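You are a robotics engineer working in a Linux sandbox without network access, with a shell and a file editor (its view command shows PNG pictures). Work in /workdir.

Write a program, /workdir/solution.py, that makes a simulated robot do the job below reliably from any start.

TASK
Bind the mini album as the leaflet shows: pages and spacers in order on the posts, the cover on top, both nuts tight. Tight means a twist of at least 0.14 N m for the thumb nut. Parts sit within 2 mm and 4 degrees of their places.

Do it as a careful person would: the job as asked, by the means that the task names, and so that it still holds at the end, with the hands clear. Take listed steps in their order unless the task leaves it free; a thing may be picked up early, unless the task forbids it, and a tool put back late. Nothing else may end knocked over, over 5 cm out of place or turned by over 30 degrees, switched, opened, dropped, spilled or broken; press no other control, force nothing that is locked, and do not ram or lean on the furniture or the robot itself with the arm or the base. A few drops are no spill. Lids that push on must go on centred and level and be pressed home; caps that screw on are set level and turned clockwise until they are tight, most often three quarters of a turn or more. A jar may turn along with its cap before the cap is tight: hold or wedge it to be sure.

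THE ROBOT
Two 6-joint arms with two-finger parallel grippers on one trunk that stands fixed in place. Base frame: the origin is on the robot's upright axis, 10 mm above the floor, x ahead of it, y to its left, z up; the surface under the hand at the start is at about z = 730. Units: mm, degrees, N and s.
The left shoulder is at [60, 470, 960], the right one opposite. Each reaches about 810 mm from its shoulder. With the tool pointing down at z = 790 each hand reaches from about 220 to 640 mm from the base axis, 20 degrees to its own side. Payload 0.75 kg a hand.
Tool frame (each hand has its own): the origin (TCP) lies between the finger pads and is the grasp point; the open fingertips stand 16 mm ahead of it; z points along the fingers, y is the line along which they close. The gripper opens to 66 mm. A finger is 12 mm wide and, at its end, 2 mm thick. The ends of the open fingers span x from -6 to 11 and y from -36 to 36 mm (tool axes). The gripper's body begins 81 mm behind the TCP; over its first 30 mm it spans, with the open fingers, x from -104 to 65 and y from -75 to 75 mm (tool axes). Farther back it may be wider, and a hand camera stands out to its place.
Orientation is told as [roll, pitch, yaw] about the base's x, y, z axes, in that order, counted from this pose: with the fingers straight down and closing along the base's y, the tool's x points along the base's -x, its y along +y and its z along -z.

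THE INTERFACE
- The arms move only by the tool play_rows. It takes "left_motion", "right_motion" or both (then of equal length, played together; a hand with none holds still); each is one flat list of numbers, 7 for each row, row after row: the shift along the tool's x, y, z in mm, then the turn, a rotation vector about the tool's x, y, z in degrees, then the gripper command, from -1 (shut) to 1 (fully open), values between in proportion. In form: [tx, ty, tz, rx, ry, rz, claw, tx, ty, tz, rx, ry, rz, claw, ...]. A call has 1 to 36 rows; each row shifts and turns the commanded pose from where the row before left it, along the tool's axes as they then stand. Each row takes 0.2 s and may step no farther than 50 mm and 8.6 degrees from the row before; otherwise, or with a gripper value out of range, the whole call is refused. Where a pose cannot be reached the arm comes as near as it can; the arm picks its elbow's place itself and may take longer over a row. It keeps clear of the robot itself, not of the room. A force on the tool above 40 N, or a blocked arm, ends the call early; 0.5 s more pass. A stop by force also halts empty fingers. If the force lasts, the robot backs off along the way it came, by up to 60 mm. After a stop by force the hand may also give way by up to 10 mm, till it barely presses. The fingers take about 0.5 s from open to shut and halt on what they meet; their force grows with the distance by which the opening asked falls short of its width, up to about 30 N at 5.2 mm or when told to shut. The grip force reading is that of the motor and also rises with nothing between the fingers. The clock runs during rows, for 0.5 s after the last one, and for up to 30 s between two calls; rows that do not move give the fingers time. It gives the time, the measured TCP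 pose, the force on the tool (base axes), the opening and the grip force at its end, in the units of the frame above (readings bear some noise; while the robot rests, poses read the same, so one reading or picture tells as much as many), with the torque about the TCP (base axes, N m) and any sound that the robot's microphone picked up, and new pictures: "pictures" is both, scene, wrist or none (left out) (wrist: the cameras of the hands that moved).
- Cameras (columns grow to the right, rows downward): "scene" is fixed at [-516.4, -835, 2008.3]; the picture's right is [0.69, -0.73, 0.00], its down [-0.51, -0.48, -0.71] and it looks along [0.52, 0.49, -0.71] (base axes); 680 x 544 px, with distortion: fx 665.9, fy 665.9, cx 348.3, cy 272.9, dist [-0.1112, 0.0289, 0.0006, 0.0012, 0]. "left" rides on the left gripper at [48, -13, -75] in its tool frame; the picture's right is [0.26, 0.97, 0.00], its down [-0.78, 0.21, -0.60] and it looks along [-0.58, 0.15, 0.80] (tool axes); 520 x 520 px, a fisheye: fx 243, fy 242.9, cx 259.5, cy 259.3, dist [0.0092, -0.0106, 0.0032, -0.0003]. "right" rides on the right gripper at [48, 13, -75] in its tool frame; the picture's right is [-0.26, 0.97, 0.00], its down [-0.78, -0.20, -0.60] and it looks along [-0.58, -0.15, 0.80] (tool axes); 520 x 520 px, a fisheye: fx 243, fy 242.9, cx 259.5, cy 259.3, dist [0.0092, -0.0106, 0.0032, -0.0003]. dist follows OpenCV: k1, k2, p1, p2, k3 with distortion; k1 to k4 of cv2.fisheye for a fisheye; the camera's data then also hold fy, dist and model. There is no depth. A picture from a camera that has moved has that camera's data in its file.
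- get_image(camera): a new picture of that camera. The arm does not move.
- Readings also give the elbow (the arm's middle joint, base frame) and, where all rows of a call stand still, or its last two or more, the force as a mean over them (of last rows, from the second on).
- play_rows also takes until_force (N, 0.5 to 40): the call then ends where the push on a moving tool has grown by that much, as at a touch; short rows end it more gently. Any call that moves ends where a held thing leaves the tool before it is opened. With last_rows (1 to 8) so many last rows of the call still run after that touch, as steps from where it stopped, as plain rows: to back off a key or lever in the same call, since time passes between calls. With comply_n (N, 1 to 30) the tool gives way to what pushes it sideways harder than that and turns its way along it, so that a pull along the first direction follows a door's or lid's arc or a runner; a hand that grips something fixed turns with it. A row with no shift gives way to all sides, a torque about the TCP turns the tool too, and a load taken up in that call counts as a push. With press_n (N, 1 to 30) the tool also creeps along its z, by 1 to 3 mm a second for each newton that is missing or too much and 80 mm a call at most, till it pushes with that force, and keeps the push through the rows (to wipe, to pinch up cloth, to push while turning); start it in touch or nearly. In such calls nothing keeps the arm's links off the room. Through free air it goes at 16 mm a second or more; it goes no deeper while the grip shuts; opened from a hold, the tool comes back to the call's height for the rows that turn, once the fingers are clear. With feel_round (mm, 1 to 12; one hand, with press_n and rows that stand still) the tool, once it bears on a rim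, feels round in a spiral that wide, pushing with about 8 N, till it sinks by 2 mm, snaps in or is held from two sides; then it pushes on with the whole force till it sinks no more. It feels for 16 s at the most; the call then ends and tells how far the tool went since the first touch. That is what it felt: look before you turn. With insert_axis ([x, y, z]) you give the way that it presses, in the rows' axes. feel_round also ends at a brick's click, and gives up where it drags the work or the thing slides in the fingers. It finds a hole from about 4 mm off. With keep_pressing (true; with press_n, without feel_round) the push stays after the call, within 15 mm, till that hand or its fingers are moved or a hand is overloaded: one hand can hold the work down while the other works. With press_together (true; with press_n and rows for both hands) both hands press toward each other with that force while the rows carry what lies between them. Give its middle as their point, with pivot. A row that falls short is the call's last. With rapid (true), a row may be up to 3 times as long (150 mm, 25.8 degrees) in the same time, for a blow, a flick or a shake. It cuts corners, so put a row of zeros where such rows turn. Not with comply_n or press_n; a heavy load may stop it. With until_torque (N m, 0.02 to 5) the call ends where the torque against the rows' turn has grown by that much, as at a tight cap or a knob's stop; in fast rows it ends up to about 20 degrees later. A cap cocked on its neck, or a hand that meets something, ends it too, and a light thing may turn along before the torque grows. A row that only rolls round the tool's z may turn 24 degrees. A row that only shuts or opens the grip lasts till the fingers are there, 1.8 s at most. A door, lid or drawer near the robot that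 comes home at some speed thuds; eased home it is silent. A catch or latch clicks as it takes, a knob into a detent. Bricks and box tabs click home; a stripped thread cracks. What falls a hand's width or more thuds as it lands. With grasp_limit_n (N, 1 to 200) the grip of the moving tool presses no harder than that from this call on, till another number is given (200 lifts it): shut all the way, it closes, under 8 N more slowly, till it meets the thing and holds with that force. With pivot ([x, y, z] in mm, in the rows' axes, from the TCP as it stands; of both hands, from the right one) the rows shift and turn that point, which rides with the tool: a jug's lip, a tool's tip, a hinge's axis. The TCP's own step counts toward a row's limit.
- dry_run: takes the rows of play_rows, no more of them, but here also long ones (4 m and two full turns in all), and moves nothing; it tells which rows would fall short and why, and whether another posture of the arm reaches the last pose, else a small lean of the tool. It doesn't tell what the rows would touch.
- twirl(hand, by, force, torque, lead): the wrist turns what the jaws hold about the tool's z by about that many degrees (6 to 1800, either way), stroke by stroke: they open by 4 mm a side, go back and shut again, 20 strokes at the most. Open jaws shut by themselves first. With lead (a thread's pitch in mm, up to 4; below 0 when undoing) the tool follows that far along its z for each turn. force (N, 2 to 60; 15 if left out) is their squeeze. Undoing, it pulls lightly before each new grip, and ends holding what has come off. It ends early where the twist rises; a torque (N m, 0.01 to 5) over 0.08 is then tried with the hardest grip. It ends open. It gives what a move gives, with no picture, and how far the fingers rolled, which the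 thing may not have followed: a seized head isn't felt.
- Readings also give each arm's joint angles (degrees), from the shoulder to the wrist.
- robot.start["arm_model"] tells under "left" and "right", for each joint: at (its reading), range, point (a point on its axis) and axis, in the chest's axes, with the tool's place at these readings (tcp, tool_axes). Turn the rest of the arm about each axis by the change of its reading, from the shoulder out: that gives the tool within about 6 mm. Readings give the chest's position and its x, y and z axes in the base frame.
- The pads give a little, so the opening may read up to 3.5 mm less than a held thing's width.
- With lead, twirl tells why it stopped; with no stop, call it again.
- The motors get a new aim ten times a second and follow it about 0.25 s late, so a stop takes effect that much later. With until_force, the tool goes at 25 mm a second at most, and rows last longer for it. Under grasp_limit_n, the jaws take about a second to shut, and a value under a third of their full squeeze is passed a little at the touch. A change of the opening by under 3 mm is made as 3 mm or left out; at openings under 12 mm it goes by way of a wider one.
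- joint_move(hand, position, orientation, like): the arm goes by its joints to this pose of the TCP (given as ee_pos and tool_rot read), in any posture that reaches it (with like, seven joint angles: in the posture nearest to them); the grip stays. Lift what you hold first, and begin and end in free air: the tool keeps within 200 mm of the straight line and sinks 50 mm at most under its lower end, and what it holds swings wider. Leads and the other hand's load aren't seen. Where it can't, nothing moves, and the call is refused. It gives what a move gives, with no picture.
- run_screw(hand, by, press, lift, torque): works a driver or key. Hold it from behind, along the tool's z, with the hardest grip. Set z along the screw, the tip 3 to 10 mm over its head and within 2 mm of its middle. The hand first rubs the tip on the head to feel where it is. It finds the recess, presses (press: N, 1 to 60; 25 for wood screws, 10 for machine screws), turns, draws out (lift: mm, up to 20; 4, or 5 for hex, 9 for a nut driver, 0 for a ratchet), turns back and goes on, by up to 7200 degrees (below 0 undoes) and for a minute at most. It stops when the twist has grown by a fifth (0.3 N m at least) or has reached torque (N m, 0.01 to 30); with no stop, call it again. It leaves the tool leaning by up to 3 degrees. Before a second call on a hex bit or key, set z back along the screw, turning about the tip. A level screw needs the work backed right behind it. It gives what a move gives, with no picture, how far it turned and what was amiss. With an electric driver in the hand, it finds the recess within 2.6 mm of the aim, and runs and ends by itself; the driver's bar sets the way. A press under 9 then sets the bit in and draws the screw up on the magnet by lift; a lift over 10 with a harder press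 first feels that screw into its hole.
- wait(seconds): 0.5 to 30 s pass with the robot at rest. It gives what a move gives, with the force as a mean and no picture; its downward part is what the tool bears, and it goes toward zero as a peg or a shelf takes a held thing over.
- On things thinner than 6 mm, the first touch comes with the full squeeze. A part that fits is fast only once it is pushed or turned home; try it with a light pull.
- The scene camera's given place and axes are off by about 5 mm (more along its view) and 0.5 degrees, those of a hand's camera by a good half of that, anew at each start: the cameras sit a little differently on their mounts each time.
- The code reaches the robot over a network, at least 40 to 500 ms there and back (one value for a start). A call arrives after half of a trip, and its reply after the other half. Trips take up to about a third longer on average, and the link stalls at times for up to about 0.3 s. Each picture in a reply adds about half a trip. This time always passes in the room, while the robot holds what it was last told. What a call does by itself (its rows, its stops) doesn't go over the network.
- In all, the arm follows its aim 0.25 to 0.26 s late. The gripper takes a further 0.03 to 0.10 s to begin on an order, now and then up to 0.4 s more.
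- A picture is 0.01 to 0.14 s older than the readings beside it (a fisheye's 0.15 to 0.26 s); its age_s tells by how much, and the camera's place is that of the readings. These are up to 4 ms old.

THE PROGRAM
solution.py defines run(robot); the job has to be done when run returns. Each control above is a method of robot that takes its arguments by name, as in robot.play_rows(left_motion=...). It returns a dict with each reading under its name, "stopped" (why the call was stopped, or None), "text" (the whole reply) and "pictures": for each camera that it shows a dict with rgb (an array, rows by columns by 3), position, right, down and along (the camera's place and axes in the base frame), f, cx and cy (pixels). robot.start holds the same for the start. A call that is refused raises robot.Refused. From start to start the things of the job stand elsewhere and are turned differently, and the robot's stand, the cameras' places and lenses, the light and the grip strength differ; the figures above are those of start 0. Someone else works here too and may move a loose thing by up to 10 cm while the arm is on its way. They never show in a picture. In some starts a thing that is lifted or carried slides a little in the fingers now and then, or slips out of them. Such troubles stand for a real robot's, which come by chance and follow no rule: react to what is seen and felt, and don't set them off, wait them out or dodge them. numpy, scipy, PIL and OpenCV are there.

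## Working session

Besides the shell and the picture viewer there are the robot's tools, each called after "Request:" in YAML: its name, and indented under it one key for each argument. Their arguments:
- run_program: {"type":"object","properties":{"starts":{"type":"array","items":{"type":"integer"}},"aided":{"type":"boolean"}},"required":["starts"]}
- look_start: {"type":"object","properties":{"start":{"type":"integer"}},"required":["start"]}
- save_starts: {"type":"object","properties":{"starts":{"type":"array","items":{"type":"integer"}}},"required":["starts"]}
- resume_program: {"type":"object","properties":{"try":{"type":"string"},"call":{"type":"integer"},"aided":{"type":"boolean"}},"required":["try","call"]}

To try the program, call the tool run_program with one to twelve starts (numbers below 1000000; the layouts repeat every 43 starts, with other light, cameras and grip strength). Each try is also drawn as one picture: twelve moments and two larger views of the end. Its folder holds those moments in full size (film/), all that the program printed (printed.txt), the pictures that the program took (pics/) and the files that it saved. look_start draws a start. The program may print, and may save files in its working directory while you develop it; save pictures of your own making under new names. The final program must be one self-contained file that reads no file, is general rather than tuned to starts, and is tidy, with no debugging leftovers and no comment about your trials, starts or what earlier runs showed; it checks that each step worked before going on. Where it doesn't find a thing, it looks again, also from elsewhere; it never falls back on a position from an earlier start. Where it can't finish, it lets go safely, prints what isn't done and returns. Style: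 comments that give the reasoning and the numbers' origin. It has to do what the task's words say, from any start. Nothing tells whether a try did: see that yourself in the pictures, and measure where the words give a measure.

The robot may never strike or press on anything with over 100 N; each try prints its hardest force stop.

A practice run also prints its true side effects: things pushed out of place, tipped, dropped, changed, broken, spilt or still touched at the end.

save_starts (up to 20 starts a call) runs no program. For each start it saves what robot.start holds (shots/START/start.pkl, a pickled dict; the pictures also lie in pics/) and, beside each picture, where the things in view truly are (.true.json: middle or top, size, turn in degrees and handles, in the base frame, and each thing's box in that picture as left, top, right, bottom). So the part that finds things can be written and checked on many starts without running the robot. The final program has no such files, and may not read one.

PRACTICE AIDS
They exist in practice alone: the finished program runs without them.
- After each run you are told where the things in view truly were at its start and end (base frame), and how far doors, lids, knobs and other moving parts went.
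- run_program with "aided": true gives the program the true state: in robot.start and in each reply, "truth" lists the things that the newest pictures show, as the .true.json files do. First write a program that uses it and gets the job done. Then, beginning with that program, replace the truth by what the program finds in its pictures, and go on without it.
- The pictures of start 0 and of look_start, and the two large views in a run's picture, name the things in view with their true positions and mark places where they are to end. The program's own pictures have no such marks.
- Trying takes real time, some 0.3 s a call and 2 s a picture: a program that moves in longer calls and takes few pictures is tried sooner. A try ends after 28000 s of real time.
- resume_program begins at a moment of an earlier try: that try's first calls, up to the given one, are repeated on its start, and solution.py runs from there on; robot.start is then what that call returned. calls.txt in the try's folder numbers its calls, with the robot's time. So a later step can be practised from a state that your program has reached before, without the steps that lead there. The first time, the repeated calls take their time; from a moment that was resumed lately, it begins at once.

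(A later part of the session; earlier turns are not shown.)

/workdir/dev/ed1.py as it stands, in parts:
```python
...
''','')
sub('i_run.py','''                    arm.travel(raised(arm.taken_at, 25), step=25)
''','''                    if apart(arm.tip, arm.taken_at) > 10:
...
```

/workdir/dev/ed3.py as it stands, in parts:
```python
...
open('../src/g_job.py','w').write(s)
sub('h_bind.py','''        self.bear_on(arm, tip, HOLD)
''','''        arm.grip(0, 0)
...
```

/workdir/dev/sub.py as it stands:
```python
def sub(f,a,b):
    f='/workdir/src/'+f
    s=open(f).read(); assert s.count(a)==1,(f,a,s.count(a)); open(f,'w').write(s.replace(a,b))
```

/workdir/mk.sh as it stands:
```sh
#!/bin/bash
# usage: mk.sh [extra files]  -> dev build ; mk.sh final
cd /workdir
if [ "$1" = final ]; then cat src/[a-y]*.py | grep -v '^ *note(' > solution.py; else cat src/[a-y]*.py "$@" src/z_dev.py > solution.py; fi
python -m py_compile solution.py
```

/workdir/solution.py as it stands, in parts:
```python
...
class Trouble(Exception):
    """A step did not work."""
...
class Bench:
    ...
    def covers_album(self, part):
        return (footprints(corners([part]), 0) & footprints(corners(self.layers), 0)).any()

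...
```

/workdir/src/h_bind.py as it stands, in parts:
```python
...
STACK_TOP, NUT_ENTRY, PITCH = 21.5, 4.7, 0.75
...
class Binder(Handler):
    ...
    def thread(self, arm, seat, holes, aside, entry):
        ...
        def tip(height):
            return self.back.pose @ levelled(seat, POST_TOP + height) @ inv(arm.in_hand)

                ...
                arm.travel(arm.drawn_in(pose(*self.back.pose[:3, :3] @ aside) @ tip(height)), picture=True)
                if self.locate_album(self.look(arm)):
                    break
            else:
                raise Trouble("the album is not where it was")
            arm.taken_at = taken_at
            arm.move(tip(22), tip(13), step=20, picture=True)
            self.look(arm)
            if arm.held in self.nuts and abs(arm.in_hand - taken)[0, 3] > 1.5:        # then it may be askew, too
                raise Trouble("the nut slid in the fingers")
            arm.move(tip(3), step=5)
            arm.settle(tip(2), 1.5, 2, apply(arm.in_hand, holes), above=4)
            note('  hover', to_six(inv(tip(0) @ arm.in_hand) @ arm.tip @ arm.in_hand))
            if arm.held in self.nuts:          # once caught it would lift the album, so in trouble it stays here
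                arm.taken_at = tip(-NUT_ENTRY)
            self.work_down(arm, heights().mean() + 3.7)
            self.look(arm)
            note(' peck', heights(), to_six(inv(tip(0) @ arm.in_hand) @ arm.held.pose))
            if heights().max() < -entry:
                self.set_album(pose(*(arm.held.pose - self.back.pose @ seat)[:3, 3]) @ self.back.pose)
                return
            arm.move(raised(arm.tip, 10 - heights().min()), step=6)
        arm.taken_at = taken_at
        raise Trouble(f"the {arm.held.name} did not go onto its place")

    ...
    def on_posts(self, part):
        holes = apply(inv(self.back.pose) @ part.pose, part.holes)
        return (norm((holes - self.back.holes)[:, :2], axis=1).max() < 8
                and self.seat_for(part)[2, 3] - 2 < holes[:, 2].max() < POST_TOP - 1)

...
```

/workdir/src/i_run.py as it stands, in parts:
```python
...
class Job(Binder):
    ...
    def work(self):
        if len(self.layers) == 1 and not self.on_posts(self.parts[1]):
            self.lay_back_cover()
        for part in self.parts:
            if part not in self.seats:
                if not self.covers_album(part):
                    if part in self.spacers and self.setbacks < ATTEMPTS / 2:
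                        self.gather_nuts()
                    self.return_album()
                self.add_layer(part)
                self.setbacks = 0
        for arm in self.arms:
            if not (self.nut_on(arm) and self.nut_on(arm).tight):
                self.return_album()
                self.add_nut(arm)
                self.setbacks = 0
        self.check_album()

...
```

```bash
cd /workdir/dev && grep -v "regrasp\|holder\|stroke\|stops so far\|down \|spot" ../runs/066_start22/notes.txt | cut -c1-150 | awk '/# add_nut/{p=1} p' | grep -v "album not seen" | head -44; echo; grep -v "spot\|held" ../runs/066_start34/notes.txt | cut -c1-130 | tail -22
```

```text
[c164 v64] # add_nut
[c168 v67]   examine 3 [-197.06  174.95    0.14] [-0.15  0.74  0.66] 1.26
[c168 v67]   plan thumb nut 27.92 ('left', array([-196.44,  171.6 ,   -1.52,  -18.7 ,  -25.13,  -79.09]), array([-204.  ,    8.  ,    0.  ,   -0.  ,  
[c169 v68]   nut 1.30 [-196.85  175.11    0.14] [0.21 0.16 0.  ]
[c170 v69]   nut 1.40 [-197.23  175.54    0.14] [-0.38  0.43 -0.  ]
[c173 v69]   at [-1.07  1.2   1.21  0.48  0.24  0.03]
[c174 v70]   nut 1.12 [-1.16 -0.32  1.91] [-0.42 -0.32 -0.  ]
[c176 v71]   nut 1.12 [-0.03 -0.13  1.91] [ 1.13 -0.13  0.  ]
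[c177 v71] DROP thumb nut [-203.06    9.16    0.6    -0.12   -0.34  125.29]
[c177 v71] TROUBLE drop ['run', 'work', 'g', 'add_nut', 'fetch_nut', 'shift', 'carry', 'put', 'move', 'follow', 'send', '_play']
[c183 v72]   album 0.98 0.98 [ 0.37 -0.06  0.15  0.01  0.   -0.11]
[c183 v72] # add_nut
[c187 v75]   examine 3 [-195.09  174.25    0.01] [-0.18  0.72  0.67] 1.26
[c187 v75]   plan thumb nut 28.10 ('left', array([-195.03,  175.19,   -4.23,  -31.36,   21.21,   96.95]), array([-208.  ,   64.  ,   -0.  ,   -0.  ,  
[c188 v76]   nut 1.04 [-194.9   174.31    0.01] [ 0.19  0.06 -0.  ]
[c189 v77]   nut 1.12 [-194.65  174.23    0.01] [ 0.25 -0.07  0.  ]
[c193 v77]   at [ 1.43 -0.37  0.11 -0.11 -0.09 -0.18]
[c194 v78]   nut 1.24 [-4.04 -0.09  2.31] [ 0.08 -0.09  0.  ]
[c196 v79]   nut 1.28 [-3.97  0.08  2.31] [0.07 0.08 0.  ]
[c203 v82]   examine 3 [-207.11   65.22    6.63] [ 0.02 -0.02  1.  ] 1.43
[c203 v82]   plan thumb nut 0.47 ('left', array([-206.16,   65.51,    3.  ,    0.  ,    0.  ,   16.87]), array([-207.11,   65.22,    0.  ,    0.  ,   
[c204 v83]   nut 1.42 [-206.99   64.8     7.  ] [ 0.12 -0.42 -0.  ]
[c205 v84]   nut 1.35 [-206.75   65.26    7.  ] [0.24 0.46 0.  ]
[c207 v84]   at [-0.3  -0.71 -0.43  0.08  0.04 -0.14]
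[c208 v85]   nut 1.26 [-1.16 -0.17  4.91] [-0.6  -0.17  0.  ]
[c209 v85] # thread
[c210 v86]   nut 1.21 [-0.96  0.02  4.91] [0.2  0.02 0.  ]
[c210 v86]   album 0.93 0.90 [-0.16 -0.4   0.13 -0.   -0.01  0.08]
[c211 v87]   nut 1.21 [-0.95 -0.08  4.91] [ 0.02 -0.08  0.  ]
[c212 v87] DROP thumb nut [-148.   -108.7    33.53    0.08    0.09   20.79]
[c212 v87] TROUBLE drop ['run', 'work', 'g', 'add_nut', 'g', 'thread', 'move', 'follow', 'send', '_play']
[c213 v87]    !! play_rows stopped in row 10 (left hand): the held thing left the tool; the commanded pose is now the measured one {'stopped in row 10
[c215 v87] TROUBLE the left arm was stopped (stopped in row 10 (left hand): the held thing left the tool) ['run', 'recover', 'let_go', 'travel', 'move
[c236 v101] TROUBLE the album was not found ['run', 'recover', 'check_album', 'search_album']
[c256 v115] TROUBLE the album was not found ['run', 'recover', 'check_album', 'search_album']
[c276 v129] TROUBLE the album was not found ['run', 'recover', 'check_album', 'search_album']
[c296 v143] TROUBLE the album was not found ['run', 'recover', 'check_album', 'search_album']
[c316 v157] TROUBLE the album was not found ['run', 'recover', 'check_album', 'search_album']
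[c317 v157] cpu 32.23

[c123 v54] # thread
[c124 v55]   album 1.00 0.97 [ -1.5  -20.9   -0.36  -0.04  -0.14   0.33]
[c126 v56] DROP blue page [  62.25 -142.16   35.51    0.41   -0.38   -0.42]
[c126 v56] TROUBLE drop ['run', 'work', 'g', 'add_layer', 'bring_layer', 'g', 'thread', 'move', 'follow', 'send', '_play']
[c130 v57]   locate blue page 0.21 0.11 47.68 [-2.8  13.38  0.05 -0.02  0.01  0.81]
[c130 v57]   locate blue page 0.98 0.94 205.48 [ -2.93 -17.92   0.44  -0.34   0.22   0.88]
[c130 v57]   under 0.19 0.78 3.00
[c130 v57] # lay_back_cover
[c130 v57] site [ 20. -80.   0.] 618.92 [ 20. -80.   0.] 618.92 578.32 [  60.94 -143.51    0.      0.      0.     -0.26]
[c130 v57]   plan back cover inf None
[c130 v57]   plan back cover inf None
[c130 v57]   plan back cover inf None
[c130 v57] TROUBLE the back cover is out of reach ['run', 'work', 'g', 'lay_back_cover', 'relay', 'shove']
[c131 v58]   locate blue page 0.95 0.94 216.05 [-0.08 -0.02  0.16 -0.02  0.04  0.  ]
[c131 v58]   under 0.40 0.92 3.00
[c131 v58] # lay_back_cover
[c131 v58] site [ 20. -80.   0.] 618.92 [ 20. -80.   0.] 618.92 578.32 [  60.94 -143.51    0.      0.      0.     -0.26]
[c131 v58]   plan back cover inf None
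[c131 v58]   plan back cover inf None
[c131 v58]   plan back cover inf None
[c131 v58] TROUBLE the back cover is out of reach ['run', 'work', 'g', 'lay_back_cover', 'relay', 'shove']
[c132 v58] cpu 13.64
```

```bash
cd /workdir/dev && python - <<'E'
from sub import sub
sub('i_run.py','if len(self.layers) == 1 and not self.on_posts(self.parts[1]):','if len(self.layers) == 1 and not (self.sites and self.covers_album(self.parts[1])):')
sub('h_bind.py','''            if arm.held in self.nuts and abs(arm.in_hand - taken)[0, 3] > 1.5:        # then it may be askew, too
                raise Trouble("the nut slid in the fingers")
''','''            if arm.held in self.nuts:
                if abs(arm.in_hand - taken)[0, 3] > 1.5:       # then it may be askew, too
                    raise Trouble("the nut slid in the fingers")
                arm.taken_at = tip(-NUT_ENTRY)                 # once caught it would lift the album, so it stays here
''')
sub('h_bind.py','''            if arm.held in self.nuts:          # once caught it would lift the album, so in trouble it stays here
                arm.taken_at = tip(-NUT_ENTRY)
''','')
E
cd .. && ./mk.sh final && cp solution.py dev/final_b.txt && awk 'length>120' solution.py; grep -n -i "note\|trial\|earlier\|open(\|pickle\|truth" solution.py; wc -l solution.py; python -c "import solution"
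```

```text
2286 solution.py
```

Request:
run_program:
  starts: [73,74,75,76,77,78,79,80,81,82]

```text
start 73: the program ran to its end; ended at 688 s after 307 calls; force stops 0; side effects: none; picture: runs/067_start73/film.png
truly, at the start (base frame, mm): album back cover middle [294.0, -139.0, 763.0], turned 81.0 degrees; album page middle [532.0, -292.0, 759.0], turned -92.0 degrees; spacer strip middle [384.0, 125.0, 757.0], turned -92.0 degrees; album page middle [460.0, 122.0, 759.0], turned -92.0 degrees; spacer strip middle [366.0, -284.0, 757.0], turned -92.0 degrees; album page middle [550.0, 118.0, 757.0], turned -92.0 degrees; album front cover middle [446.0, -288.0, 757.0], turned -92.0 degrees; thumb nut middle [631.0, -136.0, 745.0], turned 173.0 degrees; thumb nut middle [330.0, 95.0, 754.0], turned -7.0 degrees; album project board middle [435.0, -82.0, 747.0], turned -92.0 degrees
truly, at the end (base frame, mm): album back cover middle [319.0, 0.0, 763.0], turned -92.0 degrees; album page middle [315.0, 0.0, 754.0], turned -92.0 degrees; spacer strip middle [337.0, -1.0, 761.0], turned -92.0 degrees; album page middle [316.0, -1.0, 760.0], turned -92.0 degrees; album page middle [316.0, 0.0, 764.0], turned -92.0 degrees; album front cover middle [320.0, 0.0, 767.0], turned -92.0 degrees; thumb nut middle [336.0, -56.0, 775.0], turned 162.0 degrees; thumb nut middle [339.0, 54.0, 775.0], turned -27.0 degrees; battery light bar middle [488.0, -670.0, 756.0], turned -92.0 degrees; tree layer middle [535.0, -672.0, 798.0], turned -92.0 degrees; album project board middle [436.0, -82.0, 747.0], turned -92.0 degrees; scalloped mount middle [583.0, -674.0, 798.0], turned -92.0 degrees; grass layer middle [634.0, -676.0, 798.0],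 turned -92.0 degrees
Trying again: the second spacer is not seen in the fingers.
The album is bound and both nuts are tight.

start 74: the program ran to its end; ended at 844 s after 383 calls; force stops 0; side effects: none; picture: runs/067_start74/film.png
truly, at the start (base frame, mm): album back cover middle [553.0, -44.0, 773.0], turned -100.0 degrees; album page middle [561.0, -254.0, 761.0], turned -100.0 degrees; spacer strip middle [472.0, 180.0, 760.0], turned -100.0 degrees; album page middle [547.0, 166.0, 761.0], turned -100.0 degrees; spacer strip middle [398.0, -224.0, 760.0], turned -100.0 degrees; album page middle [636.0, 150.0, 760.0], turned -100.0 degrees; album front cover middle [476.0, -238.0, 760.0], turned -100.0 degrees; thumb nut middle [322.0, -200.0, 757.0], turned -124.0 degrees; thumb nut middle [377.0, 103.0, 757.0], turned -138.0 degrees; album project board middle [494.0, -33.0, 750.0], turned -100.0 degrees
truly, at the end (base frame, mm): album back cover middle [374.0, -5.0, 765.0], turned -108.0 degrees; album page middle [370.0, -4.0, 756.0], turned -108.0 degrees; spacer strip middle [391.0, -11.0, 764.0], turned -108.0 degrees; album page middle [370.0, -4.0, 762.0], turned -108.0 degrees; spacer strip middle [390.0, -11.0, 758.0], turned -108.0 degrees; album page middle [370.0, -5.0, 767.0], turned -108.0 degrees; album front cover middle [374.0, -5.0, 770.0], turned -108.0 degrees; thumb nut middle [374.0, -63.0, 778.0], turned -97.0 degrees; thumb nut middle [408.0, 41.0, 778.0], turned 89.0 degrees; tree layer middle [467.0, -625.0, 800.0], turned -100.0 degrees; battery light bar middle [422.0, -617.0, 758.0], turned -100.0 degrees; scalloped mount middle [515.0, -634.0, 800.0], turned -100.0 degrees; grass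 layer middle [565.0, -643.0, 800.0], turned -100.0 degrees; sky layer middle [609.0, -651.0, 800.0], turned -100.0 degrees; album project board middle [494.0, -33.0, 750.0], turned -100.0 degrees
Trying again: the left arm was stopped (stopped in row 4 (left hand): the held thing left the tool).
Trying again: the first spacer is not seen in the fingers.
Trying again: the first spacer is not seen in the fingers.
Trying again: the left arm was stopped (stopped in row 4 (left hand): the held thing left the tool).
The album is bound and both nuts are tight.

start 75: the program ran to its end; ended at 729 s after 337 calls; force stops 0; side effects: none; picture: runs/067_start75/film.png
truly, at the start (base frame, mm): album back cover middle [445.0, -54.0, 775.0], turned -98.0 degrees; album page middle [462.0, -263.0, 763.0], turned -98.0 degrees; spacer strip middle [355.0, 166.0, 762.0], turned -98.0 degrees; album page middle [431.0, 155.0, 763.0], turned -98.0 degrees; spacer strip middle [297.0, -239.0, 762.0], turned -98.0 degrees; album page middle [520.0, 143.0, 762.0], turned -98.0 degrees; album front cover middle [376.0, -251.0, 762.0], turned -98.0 degrees; thumb nut middle [585.0, -130.0, 750.0], turned -138.0 degrees; thumb nut middle [571.0, 95.0, 759.0], turned 24.0 degrees; album project board middle [386.0, -45.0, 752.0], turned -98.0 degrees
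truly, at the end (base frame, mm): album back cover middle [262.0, -13.0, 767.0], turned -99.0 degrees; album page middle [259.0, -13.0, 758.0], turned -98.0 degrees; spacer strip middle [280.0, -16.0, 765.0], turned -98.0 degrees; album page middle [259.0, -13.0, 764.0], turned -99.0 degrees; spacer strip middle [280.0, -15.0, 760.0], turned -98.0 degrees; album page middle [259.0, -12.0, 769.0], turned -98.0 degrees; album front cover middle [262.0, -13.0, 772.0], turned -99.0 degrees; thumb nut middle [272.0, -70.0, 780.0], turned -76.0 degrees; thumb nut middle [289.0, 39.0, 780.0], turned -25.0 degrees; tree layer middle [459.0, -635.0, 802.0], turned -96.0 degrees; battery light bar middle [413.0, -630.0, 760.0], turned -96.0 degrees; scalloped mount middle [507.0, -640.0, 802.0], turned -96.0 degrees; grass layer middle [558.0, -646.0, 802.0], turned -96.0 degrees; sky layer middle [602.0, -651.0, 802.0], turned -96.0 degrees; album project board middle [386.0, -45.0, 752.0], turned -98.0 degrees
The album is bound and both nuts are tight.

start 76: the program ran to its end; ended at 838 s after 394 calls; force stops 0; side effects: none; picture: runs/067_start76/film.png
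truly, at the start (base frame, mm): album back cover middle [518.0, 81.0, 768.0], turned -79.0 degrees; album page middle [604.0, -111.0, 756.0], turned -79.0 degrees; spacer strip middle [360.0, 259.0, 754.0], turned -79.0 degrees; album page middle [435.0, 274.0, 756.0], turned -79.0 degrees; spacer strip middle [441.0, -143.0, 754.0], turned -79.0 degrees; album page middle [523.0, 291.0, 754.0], turned -79.0 degrees; album front cover middle [519.0, -128.0, 754.0], turned -79.0 degrees; thumb nut middle [648.0, 138.0, 743.0], turned -18.0 degrees; thumb nut middle [331.0, 147.0, 752.0], turned -46.0 degrees; album project board middle [459.0, 69.0, 744.0], turned -79.0 degrees
truly, at the end (base frame, mm): album back cover middle [332.0, -6.0, 760.0], turned -83.0 degrees; album page middle [329.0, -7.0, 751.0], turned -83.0 degrees; spacer strip middle [350.0, -4.0, 758.0], turned -83.0 degrees; album page middle [329.0, -6.0, 757.0], turned -83.0 degrees; spacer strip middle [350.0, -4.0, 752.0], turned -83.0 degrees; album page middle [329.0, -7.0, 762.0], turned -83.0 degrees; album front cover middle [332.0, -6.0, 765.0], turned -83.0 degrees; thumb nut middle [356.0, -59.0, 773.0], turned -34.0 degrees; thumb nut middle [343.0, 50.0, 773.0], turned -83.0 degrees; battery light bar middle [652.0, -489.0, 753.0], turned -79.0 degrees; tree layer middle [697.0, -479.0, 795.0], turned -79.0 degrees; album project board middle [459.0, 69.0, 744.0], turned -79.0 degrees; scalloped mount middle [744.0, -470.0, 795.0], turned -79.0 degrees
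Trying again: the right arm was stopped (stopped in row 5 (right hand): the held thing left the tool).
Trying again: a nut is not where it was.
The album is bound and both nuts are tight.

start 77: the program ran to its end; ended at 851 s after 402 calls; force stops 0; side effects: none; picture: runs/067_start77/film.png
truly, at the start (base frame, mm): album back cover middle [552.0, 71.0, 774.0], turned -88.0 degrees; album page middle [606.0, -132.0, 762.0], turned -88.0 degrees; spacer strip middle [423.0, 271.0, 760.0], turned -88.0 degrees; album page middle [500.0, 274.0, 762.0], turned -88.0 degrees; spacer strip middle [440.0, -139.0, 760.0], turned -88.0 degrees; album page middle [590.0, 278.0, 760.0], turned -88.0 degrees; album front cover middle [520.0, -135.0, 760.0], turned -88.0 degrees; thumb nut middle [680.0, 229.0, 748.0], turned 88.0 degrees; thumb nut middle [377.0, -55.0, 757.0], turned -111.0 degrees; album project board middle [492.0, 69.0, 750.0], turned -88.0 degrees
truly, at the end (base frame, mm): album back cover middle [381.0, 1.0, 766.0], turned -90.0 degrees; album page middle [377.0, 2.0, 756.0], turned -91.0 degrees; spacer strip middle [399.0, 1.0, 764.0], turned -91.0 degrees; album page middle [377.0, 1.0, 763.0], turned -90.0 degrees; spacer strip middle [399.0, 1.0, 758.0], turned -90.0 degrees; album page middle [378.0, 1.0, 767.0], turned -90.0 degrees; album front cover middle [381.0, 1.0, 770.0], turned -91.0 degrees; thumb nut middle [400.0, 56.0, 778.0], turned -140.0 degrees; thumb nut middle [399.0, -54.0, 778.0], turned -62.0 degrees; battery light bar middle [571.0, -509.0, 758.0], turned -90.0 degrees; tree layer middle [617.0, -509.0, 800.0], turned -90.0 degrees; scalloped mount middle [665.0, -509.0, 801.0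], turned -90.0 degrees; grass layer middle [716.0, -508.0, 801.0], turned -90.0 degrees; album project board middle [492.0, 69.0, 750.0], turned -88.0 degrees; sky layer middle [761.0, -508.0, 800.0], turned -90.0 degrees
Trying again: the blue page does not sit on the posts.
The album is bound and both nuts are tight.

start 78: the program ran to its end; ended at 668 s after 322 calls; force stops 0; side effects: none; picture: runs/067_start78/film.png
truly, at the start (base frame, mm): album back cover middle [347.0, -92.0, 772.0], turned -82.0 degrees; album page middle [601.0, -210.0, 768.0], turned -81.0 degrees; spacer strip middle [372.0, 169.0, 767.0], turned -81.0 degrees; album page middle [448.0, 181.0, 768.0], turned -81.0 degrees; spacer strip middle [437.0, -236.0, 767.0], turned -81.0 degrees; album page middle [537.0, 195.0, 767.0], turned -81.0 degrees; album front cover middle [516.0, -224.0, 767.0], turned -81.0 degrees; thumb nut middle [643.0, 179.0, 755.0], turned -80.0 degrees; thumb nut middle [329.0, 123.0, 764.0], turned -114.0 degrees; album project board middle [464.0, -24.0, 757.0], turned -81.0 degrees
truly, at the end (base frame, mm): album back cover middle [331.0, -3.0, 772.0], turned -87.0 degrees; album page middle [327.0, -3.0, 763.0], turned -87.0 degrees; spacer strip middle [349.0, -2.0, 770.0], turned -87.0 degrees; album page middle [327.0, -3.0, 769.0], turned -87.0 degrees; spacer strip middle [348.0, -1.0, 765.0], turned -87.0 degrees; album page middle [327.0, -3.0, 774.0], turned -87.0 degrees; album front cover middle [330.0, -3.0, 777.0], turned -87.0 degrees; thumb nut middle [352.0, -57.0, 785.0], turned -80.0 degrees; thumb nut middle [346.0, 53.0, 785.0], turned -148.0 degrees; battery light bar middle [627.0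, -580.0, 765.0], turned -82.0 degrees; tree layer middle [673.0, -574.0, 807.0], turned -82.0 degrees; album project board middle [464.0, -24.0, 757.0], turned -81.0 degrees; scalloped mount middle [721.0, -567.0, 807.0], turned -82.0 degrees
The album is bound and both nuts are tight.

start 79: the program ran to its end; ended at 635 s after 323 calls; force stops 0; side effects: none; picture: runs/067_start79/film.png
truly, at the start (base frame, mm): album back cover middle [491.0, -29.0, 776.0], turned -104.0 degrees; album page middle [489.0, -239.0, 763.0], turned -104.0 degrees; spacer strip middle [422.0, 198.0, 762.0], turned -104.0 degrees; album page middle [497.0, 181.0, 763.0], turned -104.0 degrees; spacer strip middle [327.0, -200.0, 762.0], turned -104.0 degrees; album page middle [584.0, 160.0, 762.0], turned -104.0 degrees; album front cover middle [405.0, -219.0, 762.0], turned -104.0 degrees; thumb nut middle [303.0, 30.0, 759.0], turned -47.0 degrees; thumb nut middle [536.0, -123.0, 759.0], turned 96.0 degrees; album project board middle [433.0, -15.0, 752.0], turned -104.0 degrees
truly, at the end (base frame, mm): album back cover middle [306.0, 6.0, 768.0], turned -106.0 degrees; album page middle [302.0, 6.0, 758.0], turned -106.0 degrees; album page middle [302.0, 6.0, 765.0], turned -106.0 degrees; album page middle [302.0, 6.0, 769.0], turned -106.0 degrees; album front cover middle [305.0, 5.0, 772.0], turned -106.0 degrees; thumb nut middle [338.0, 53.0, 780.0], turned -78.0 degrees; thumb nut middle [308.0, -52.0, 780.0], turned 6.0 degrees; tree layer middle [418.0, -602.0, 802.0], turned -102.0 degrees; battery light bar middle [373.0, -592.0, 760.0], turned -102.0 degrees; scalloped mount middle [465.0, -613.0, 802.0], turned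 -102.0 degrees; grass layer middle [515.0, -624.0, 802.0], turned -102.0 degrees; sky layer middle [559.0, -634.0, 802.0], turned -102.0 degrees; album project board middle [433.0, -15.0, 752.0], turned -104.0 degrees
Trying again: the nut slid in the fingers.
The album is bound and both nuts are tight.

start 80: the program ran to its end; ended at 790 s after 371 calls; force stops 0; side effects: none; picture: runs/067_start80/film.png
truly, at the start (base frame, mm): album back cover middle [468.0, 15.0, 775.0], turned -58.0 degrees; album page middle [615.0, -135.0, 763.0], turned -58.0 degrees; spacer strip middle [258.0, 126.0, 761.0], turned -58.0 degrees; album page middle [323.0, 167.0, 763.0], turned -58.0 degrees; spacer strip middle [473.0, -222.0, 761.0], turned -58.0 degrees; album page middle [399.0, 214.0, 761.0], turned -58.0 degrees; album front cover middle [541.0, -180.0, 761.0], turned -58.0 degrees; thumb nut middle [531.0, 210.0, 750.0], turned 25.0 degrees; thumb nut middle [571.0, 89.0, 750.0], turned 90.0 degrees; album project board middle [417.0, -17.0, 751.0], turned -58.0 degrees; album leaflet middle [703.0, 211.0, 876.0], turned -57.0 degrees
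truly, at the end (base frame, mm): album back cover middle [364.0, -29.0, 767.0], turned -60.0 degrees; album page middle [361.0, -31.0, 758.0], turned -61.0 degrees; spacer strip middle [380.0, -20.0, 765.0], turned -61.0 degrees; album page middle [361.0, -31.0, 764.0], turned -61.0 degrees; spacer strip middle [380.0, -20.0, 759.0], turned 120.0 degrees; album page middle [361.0, -31.0, 769.0], turned -61.0 degrees; album front cover middle [364.0, -29.0, 771.0], turned -60.0 degrees; thumb nut middle [352.0, 28.0, 779.0], turned -43.0 degrees; thumb nut middle [407.0, -68.0, 780.0], turned 111.0 degrees; album leaflet middle [703.0, 211.0, 876.0], turned -57.0 degrees; album project board middle [417.0, -16.0, 751.0], turned -58.0 degrees
Trying again: a nut is not where it was.
Trying again: a nut is not where it was.
The album is bound and both nuts are tight.

start 81: the program ran to its end; ended at 765 s after 339 calls; force stops 0; side effects: none; picture: runs/067_start81/film.png
truly, at the start (base frame, mm): album back cover middle [536.0, 146.0, 780.0], turned -79.0 degrees; album page middle [620.0, -47.0, 768.0], turned -79.0 degrees; spacer strip middle [380.0, 325.0, 767.0], turned -79.0 degrees; album page middle [455.0, 339.0, 768.0], turned -79.0 degrees; spacer strip middle [456.0, -78.0, 767.0], turned -79.0 degrees; album page middle [544.0, 356.0, 767.0], turned -79.0 degrees; album front cover middle [535.0, -63.0, 767.0], turned -79.0 degrees; thumb nut middle [347.0, 114.0, 764.0], turned -10.0 degrees; thumb nut middle [367.0, 205.0, 764.0], turned -158.0 degrees; album project board middle [477.0, 134.0, 757.0], turned -79.0 degrees
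truly, at the end (base frame, mm): album back cover middle [374.0, -4.0, 772.0], turned -81.0 degrees; album page middle [370.0, -5.0, 763.0], turned -81.0 degrees; spacer strip middle [391.0, -1.0, 770.0], turned -81.0 degrees; album page middle [370.0, -4.0, 769.0], turned -81.0 degrees; spacer strip middle [391.0, -1.0, 765.0], turned -81.0 degrees; album page middle [370.0, -5.0, 774.0], turned -81.0 degrees; album front cover middle [373.0, -4.0, 777.0], turned -81.0 degrees; thumb nut middle [400.0, -55.0, 785.0], turned 29.0 degrees; thumb nut middle [383.0, 53.0, 785.0], turned 170.0 degrees; battery light bar middle [633.0, -419.0, 765.0], turned -79.0 degrees; album project board middle [477.0, 135.0, 757.0], turned -79.0 degrees; tree layer middle [679.0, -410.0, 807.0], turned -79.0 degrees; scalloped mount middle [726.0, -401.0, 807.0], turned -79.0 degrees
Trying again: the left arm was stopped (stopped in row 11 (left hand): the held thing left the tool).
Trying again: the left arm was stopped (stopped in row 5 (left hand): the held thing left the tool).
The album is bound and both nuts are tight.

start 82: the program ran to its end; ended at 699 s after 323 calls; force stops 0; side effects: none; picture: runs/067_start82/film.png
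truly, at the start (base frame, mm): album back cover middle [488.0, 150.0, 773.0], turned -75.0 degrees; album page middle [585.0, -36.0, 761.0], turned -75.0 degrees; spacer strip middle [319.0, 318.0, 759.0], turned -75.0 degrees; album page middle [393.0, 337.0, 761.0], turned -75.0 degrees; spacer strip middle [424.0, -79.0, 759.0], turned -75.0 degrees; album page middle [480.0, 360.0, 759.0], turned -75.0 degrees; album front cover middle [501.0, -58.0, 759.0], turned -75.0 degrees; thumb nut middle [603.0, 244.0, 748.0], turned 135.0 degrees; thumb nut middle [309.0, 91.0, 757.0], turned 37.0 degrees; album project board middle [430.0, 135.0, 749.0], turned -75.0 degrees; album leaflet middle [765.0, 204.0, 873.0], turned -74.0 degrees
truly, at the end (base frame, mm): album back cover middle [337.0, -5.0, 765.0], turned -80.0 degrees; album page middle [334.0, -5.0, 756.0], turned -80.0 degrees; spacer strip middle [355.0, -2.0, 763.0], turned -80.0 degrees; album page middle [334.0, -6.0, 762.0], turned -80.0 degrees; spacer strip middle [355.0, -2.0, 757.0], turned -80.0 degrees; album page middle [334.0, -5.0, 766.0], turned -80.0 degrees; album front cover middle [338.0, -5.0, 769.0], turned -80.0 degrees; thumb nut middle [365.0, -56.0, 777.0], turned 59.0 degrees; thumb nut middle [345.0, 52.0, 777.0], turned 8.0 degrees; album project board middle [430.0, 135.0, 749.0], turned -75.0 degrees; battery light bar middle [668.0, -410.0, 758.0], turned -75.0 degrees; tree layer middle [713.0, -398.0, 800.0], turned -75.0 degrees; scalloped mount middle [760.0, -386.0, 800.0], turned -75.0 degrees
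The album is bound and both nuts are tight.
```

```bash
cd /workdir && cmp solution.py dev/final_b.txt && echo same && wc -l solution.py && ls runs | tail -3
```

```text
same
2286 solution.py
067_start80
067_start81
067_start82
```

Request:
run_program:
  starts: [40,41,42]

```text
start 40: the program ran to its end; ended at 766 s after 307 calls; force stops 0; side effects: none; picture: runs/068_start40/film.png
truly, at the start (base frame, mm): album back cover middle [368.0, 85.0, 766.0], turned 77.0 degrees; album page middle [503.0, -244.0, 762.0], turned -107.0 degrees; spacer strip middle [460.0, 196.0, 760.0], turned -107.0 degrees; album page middle [533.0, 175.0, 762.0], turned -107.0 degrees; spacer strip middle [343.0, -197.0, 760.0], turned -107.0 degrees; album page middle [620.0, 149.0, 760.0], turned -107.0 degrees; album front cover middle [420.0, -220.0, 760.0], turned -107.0 degrees; thumb nut middle [687.0, 173.0, 757.0], turned 160.0 degrees; thumb nut middle [300.0, -81.0, 757.0], turned -31.0 degrees; album project board middle [459.0, -17.0, 750.0], turned -107.0 degrees
truly, at the end (base frame, mm): album back cover middle [336.0, -6.0, 766.0], turned -108.0 degrees; album page middle [333.0, -5.0, 757.0], turned -108.0 degrees; spacer strip middle [353.0, -12.0, 764.0], turned -108.0 degrees; album page middle [333.0, -5.0, 763.0], turned -108.0 degrees; spacer strip middle [353.0, -12.0, 758.0], turned -108.0 degrees; album page middle [333.0, -4.0, 767.0], turned -108.0 degrees; album front cover middle [336.0, -6.0, 770.0], turned -108.0 degrees; thumb nut middle [371.0, 41.0, 778.0], turned 150.0 degrees; thumb nut middle [336.0, -63.0, 778.0], turned -38.0 degrees; tree layer middle [434.0, -613.0, 801.0], turned -104.0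 degrees; battery light bar middle [389.0, -602.0, 759.0], turned -104.0 degrees; scalloped mount middle [480.0, -625.0, 801.0], turned -104.0 degrees; grass layer middle [529.0, -638.0, 801.0], turned -104.0 degrees; sky layer middle [573.0, -649.0, 801.0], turned -104.0 degrees; album project board middle [460.0, -18.0, 750.0], turned -107.0 degrees
The album is bound and both nuts are tight.

start 41: the program ran to its end; ended at 687 s after 354 calls; force stops 0; side effects: none; picture: runs/068_start41/film.png
truly, at the start (base frame, mm): album back cover middle [499.0, -9.0, 776.0], turned -97.0 degrees; album page middle [520.0, -218.0, 763.0], turned -97.0 degrees; spacer strip middle [406.0, 210.0, 762.0], turned -97.0 degrees; album page middle [482.0, 200.0, 763.0], turned -97.0 degrees; spacer strip middle [355.0, -197.0, 762.0], turned -97.0 degrees; album page middle [571.0, 189.0, 762.0], turned -97.0 degrees; album front cover middle [434.0, -207.0, 762.0], turned -97.0 degrees; thumb nut middle [322.0, 56.0, 759.0], turned -52.0 degrees; thumb nut middle [323.0, -174.0, 759.0], turned 123.0 degrees; album project board middle [440.0, -1.0, 752.0], turned -97.0 degrees
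truly, at the end (base frame, mm): album page middle [319.0, 7.0, 758.0], turned -102.0 degrees; album page middle [319.0, 7.0, 765.0], turned -102.0 degrees; album page middle [319.0, 7.0, 769.0], turned -102.0 degrees; album front cover middle [322.0, 6.0, 772.0], turned -102.0 degrees; thumb nut middle [351.0, 56.0, 780.0], turned -65.0 degrees; thumb nut middle [329.0, -51.0, 780.0], turned 167.0 degrees; tree layer middle [493.0, -586.0, 802.0], turned -98.0 degrees; battery light bar middle [447.0, -580.0, 760.0], turned -98.0 degrees; scalloped mount middle [540.0, -592.0, 802.0], turned -98.0 degrees; grass layer middle [591.0, -599.0, 802.0], turned -98.0 degrees; sky layer middle [635.0, -605.0, 802.0], turned -98.0 degrees
Trying again: a nut is not where it was.
The album is bound and both nuts are tight.

start 42: the program ran to its end; ended at 753 s after 332 calls; force stops 0; side effects: none; picture: runs/068_start42/film.png
truly, at the start (base frame, mm): album back cover middle [545.0, -13.0, 779.0], turned -97.0 degrees; album page middle [567.0, -222.0, 767.0], turned -97.0 degrees; spacer strip middle [450.0, 205.0, 765.0], turned -97.0 degrees; album page middle [526.0, 196.0, 767.0], turned -97.0 degrees; spacer strip middle [402.0, -202.0, 765.0], turned -97.0 degrees; album page middle [615.0, 185.0, 765.0], turned -97.0 degrees; album front cover middle [481.0, -211.0, 765.0], turned -97.0 degrees; thumb nut middle [416.0, 102.0, 762.0], turned 103.0 degrees; thumb nut middle [350.0, -183.0, 762.0], turned -75.0 degrees; album project board middle [486.0, -6.0, 755.0], turned -97.0 degrees; tree layer middle [544.0, -601.0, 806.0], turned -97.0 degrees; battery light bar middle [498.0, -595.0, 764.0], turned -97.0 degrees;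 scalloped mount middle [592.0, -607.0, 806.0], turned -97.0 degrees
truly, at the end (base frame, mm): album back cover middle [352.0, -7.0, 771.0], turned -101.0 degrees; album page middle [348.0, -6.0, 762.0], turned -101.0 degrees; spacer strip middle [369.0, -9.0, 769.0], turned -100.0 degrees; album page middle [348.0, -5.0, 768.0], turned -101.0 degrees; spacer strip middle [370.0, -10.0, 763.0], turned -101.0 degrees; album page middle [348.0, -6.0, 772.0], turned -100.0 degrees; album front cover middle [352.0, -7.0, 775.0], turned -100.0 degrees; thumb nut middle [379.0, 44.0, 783.0], turned 75.0 degrees; thumb nut middle [359.0, -64.0, 783.0], turned -73.0 degrees; battery light bar middle [498.0, -595.0, 764.0], turned -97.0 degrees; tree layer middle [544.0, -601.0, 806.0], turned -97.0 degrees; scalloped mount middle [592.0, -607.0, 806.0], turned -97.0 degrees; grass layer middle [643.0, -613.0, 806.0], turned -97.0 degrees; sky layer middle [687.0, -618.0, 806.0], turned -97.0 degrees
Trying again: a nut is not where it was.
The album is bound and both nuts are tight.
```

View /workdir/runs/068_start40/film.png

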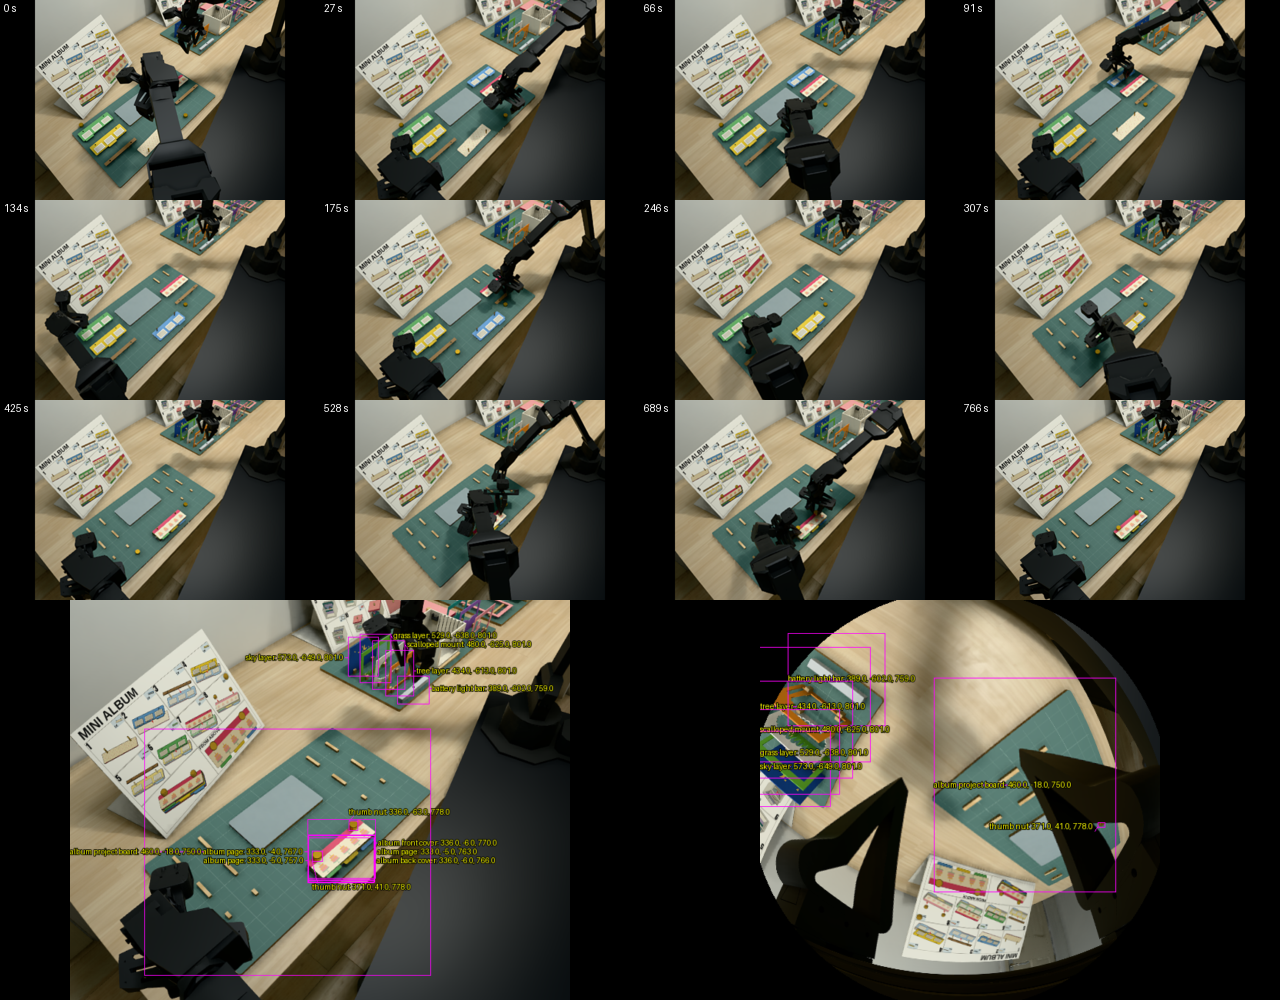

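View /workdir/runs/068_start41/film.png

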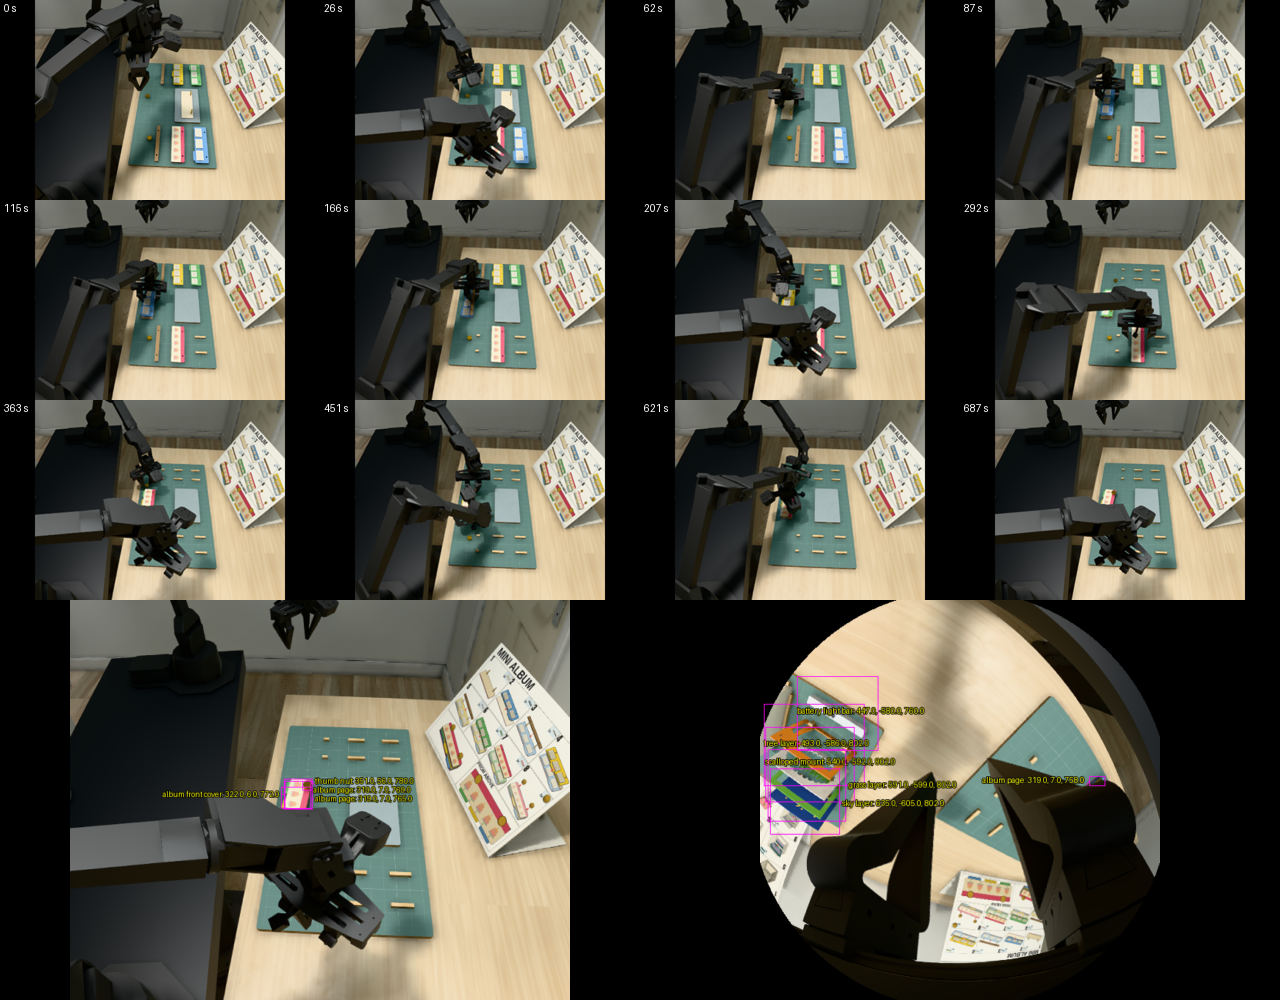

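```bash
cd /workdir && cmp solution.py dev/final_b.txt && echo same; for s in 40 41 42; do echo "== $s"; cat runs/068_start$s/printed.txt; ls runs/068_start$s/pics | grep png | tail -3; done
```

```text
same
== 40
The album is bound and both nuts are tight.
342_right.png
351_right.png
354_right.png
== 41
Trying again: a nut is not where it was.
The album is bound and both nuts are tight.
397_right.png
401_left.png
402_left.png
== 42
Trying again: a nut is not where it was.
The album is bound and both nuts are tight.
367_right.png
376_right.png
380_right.png
```

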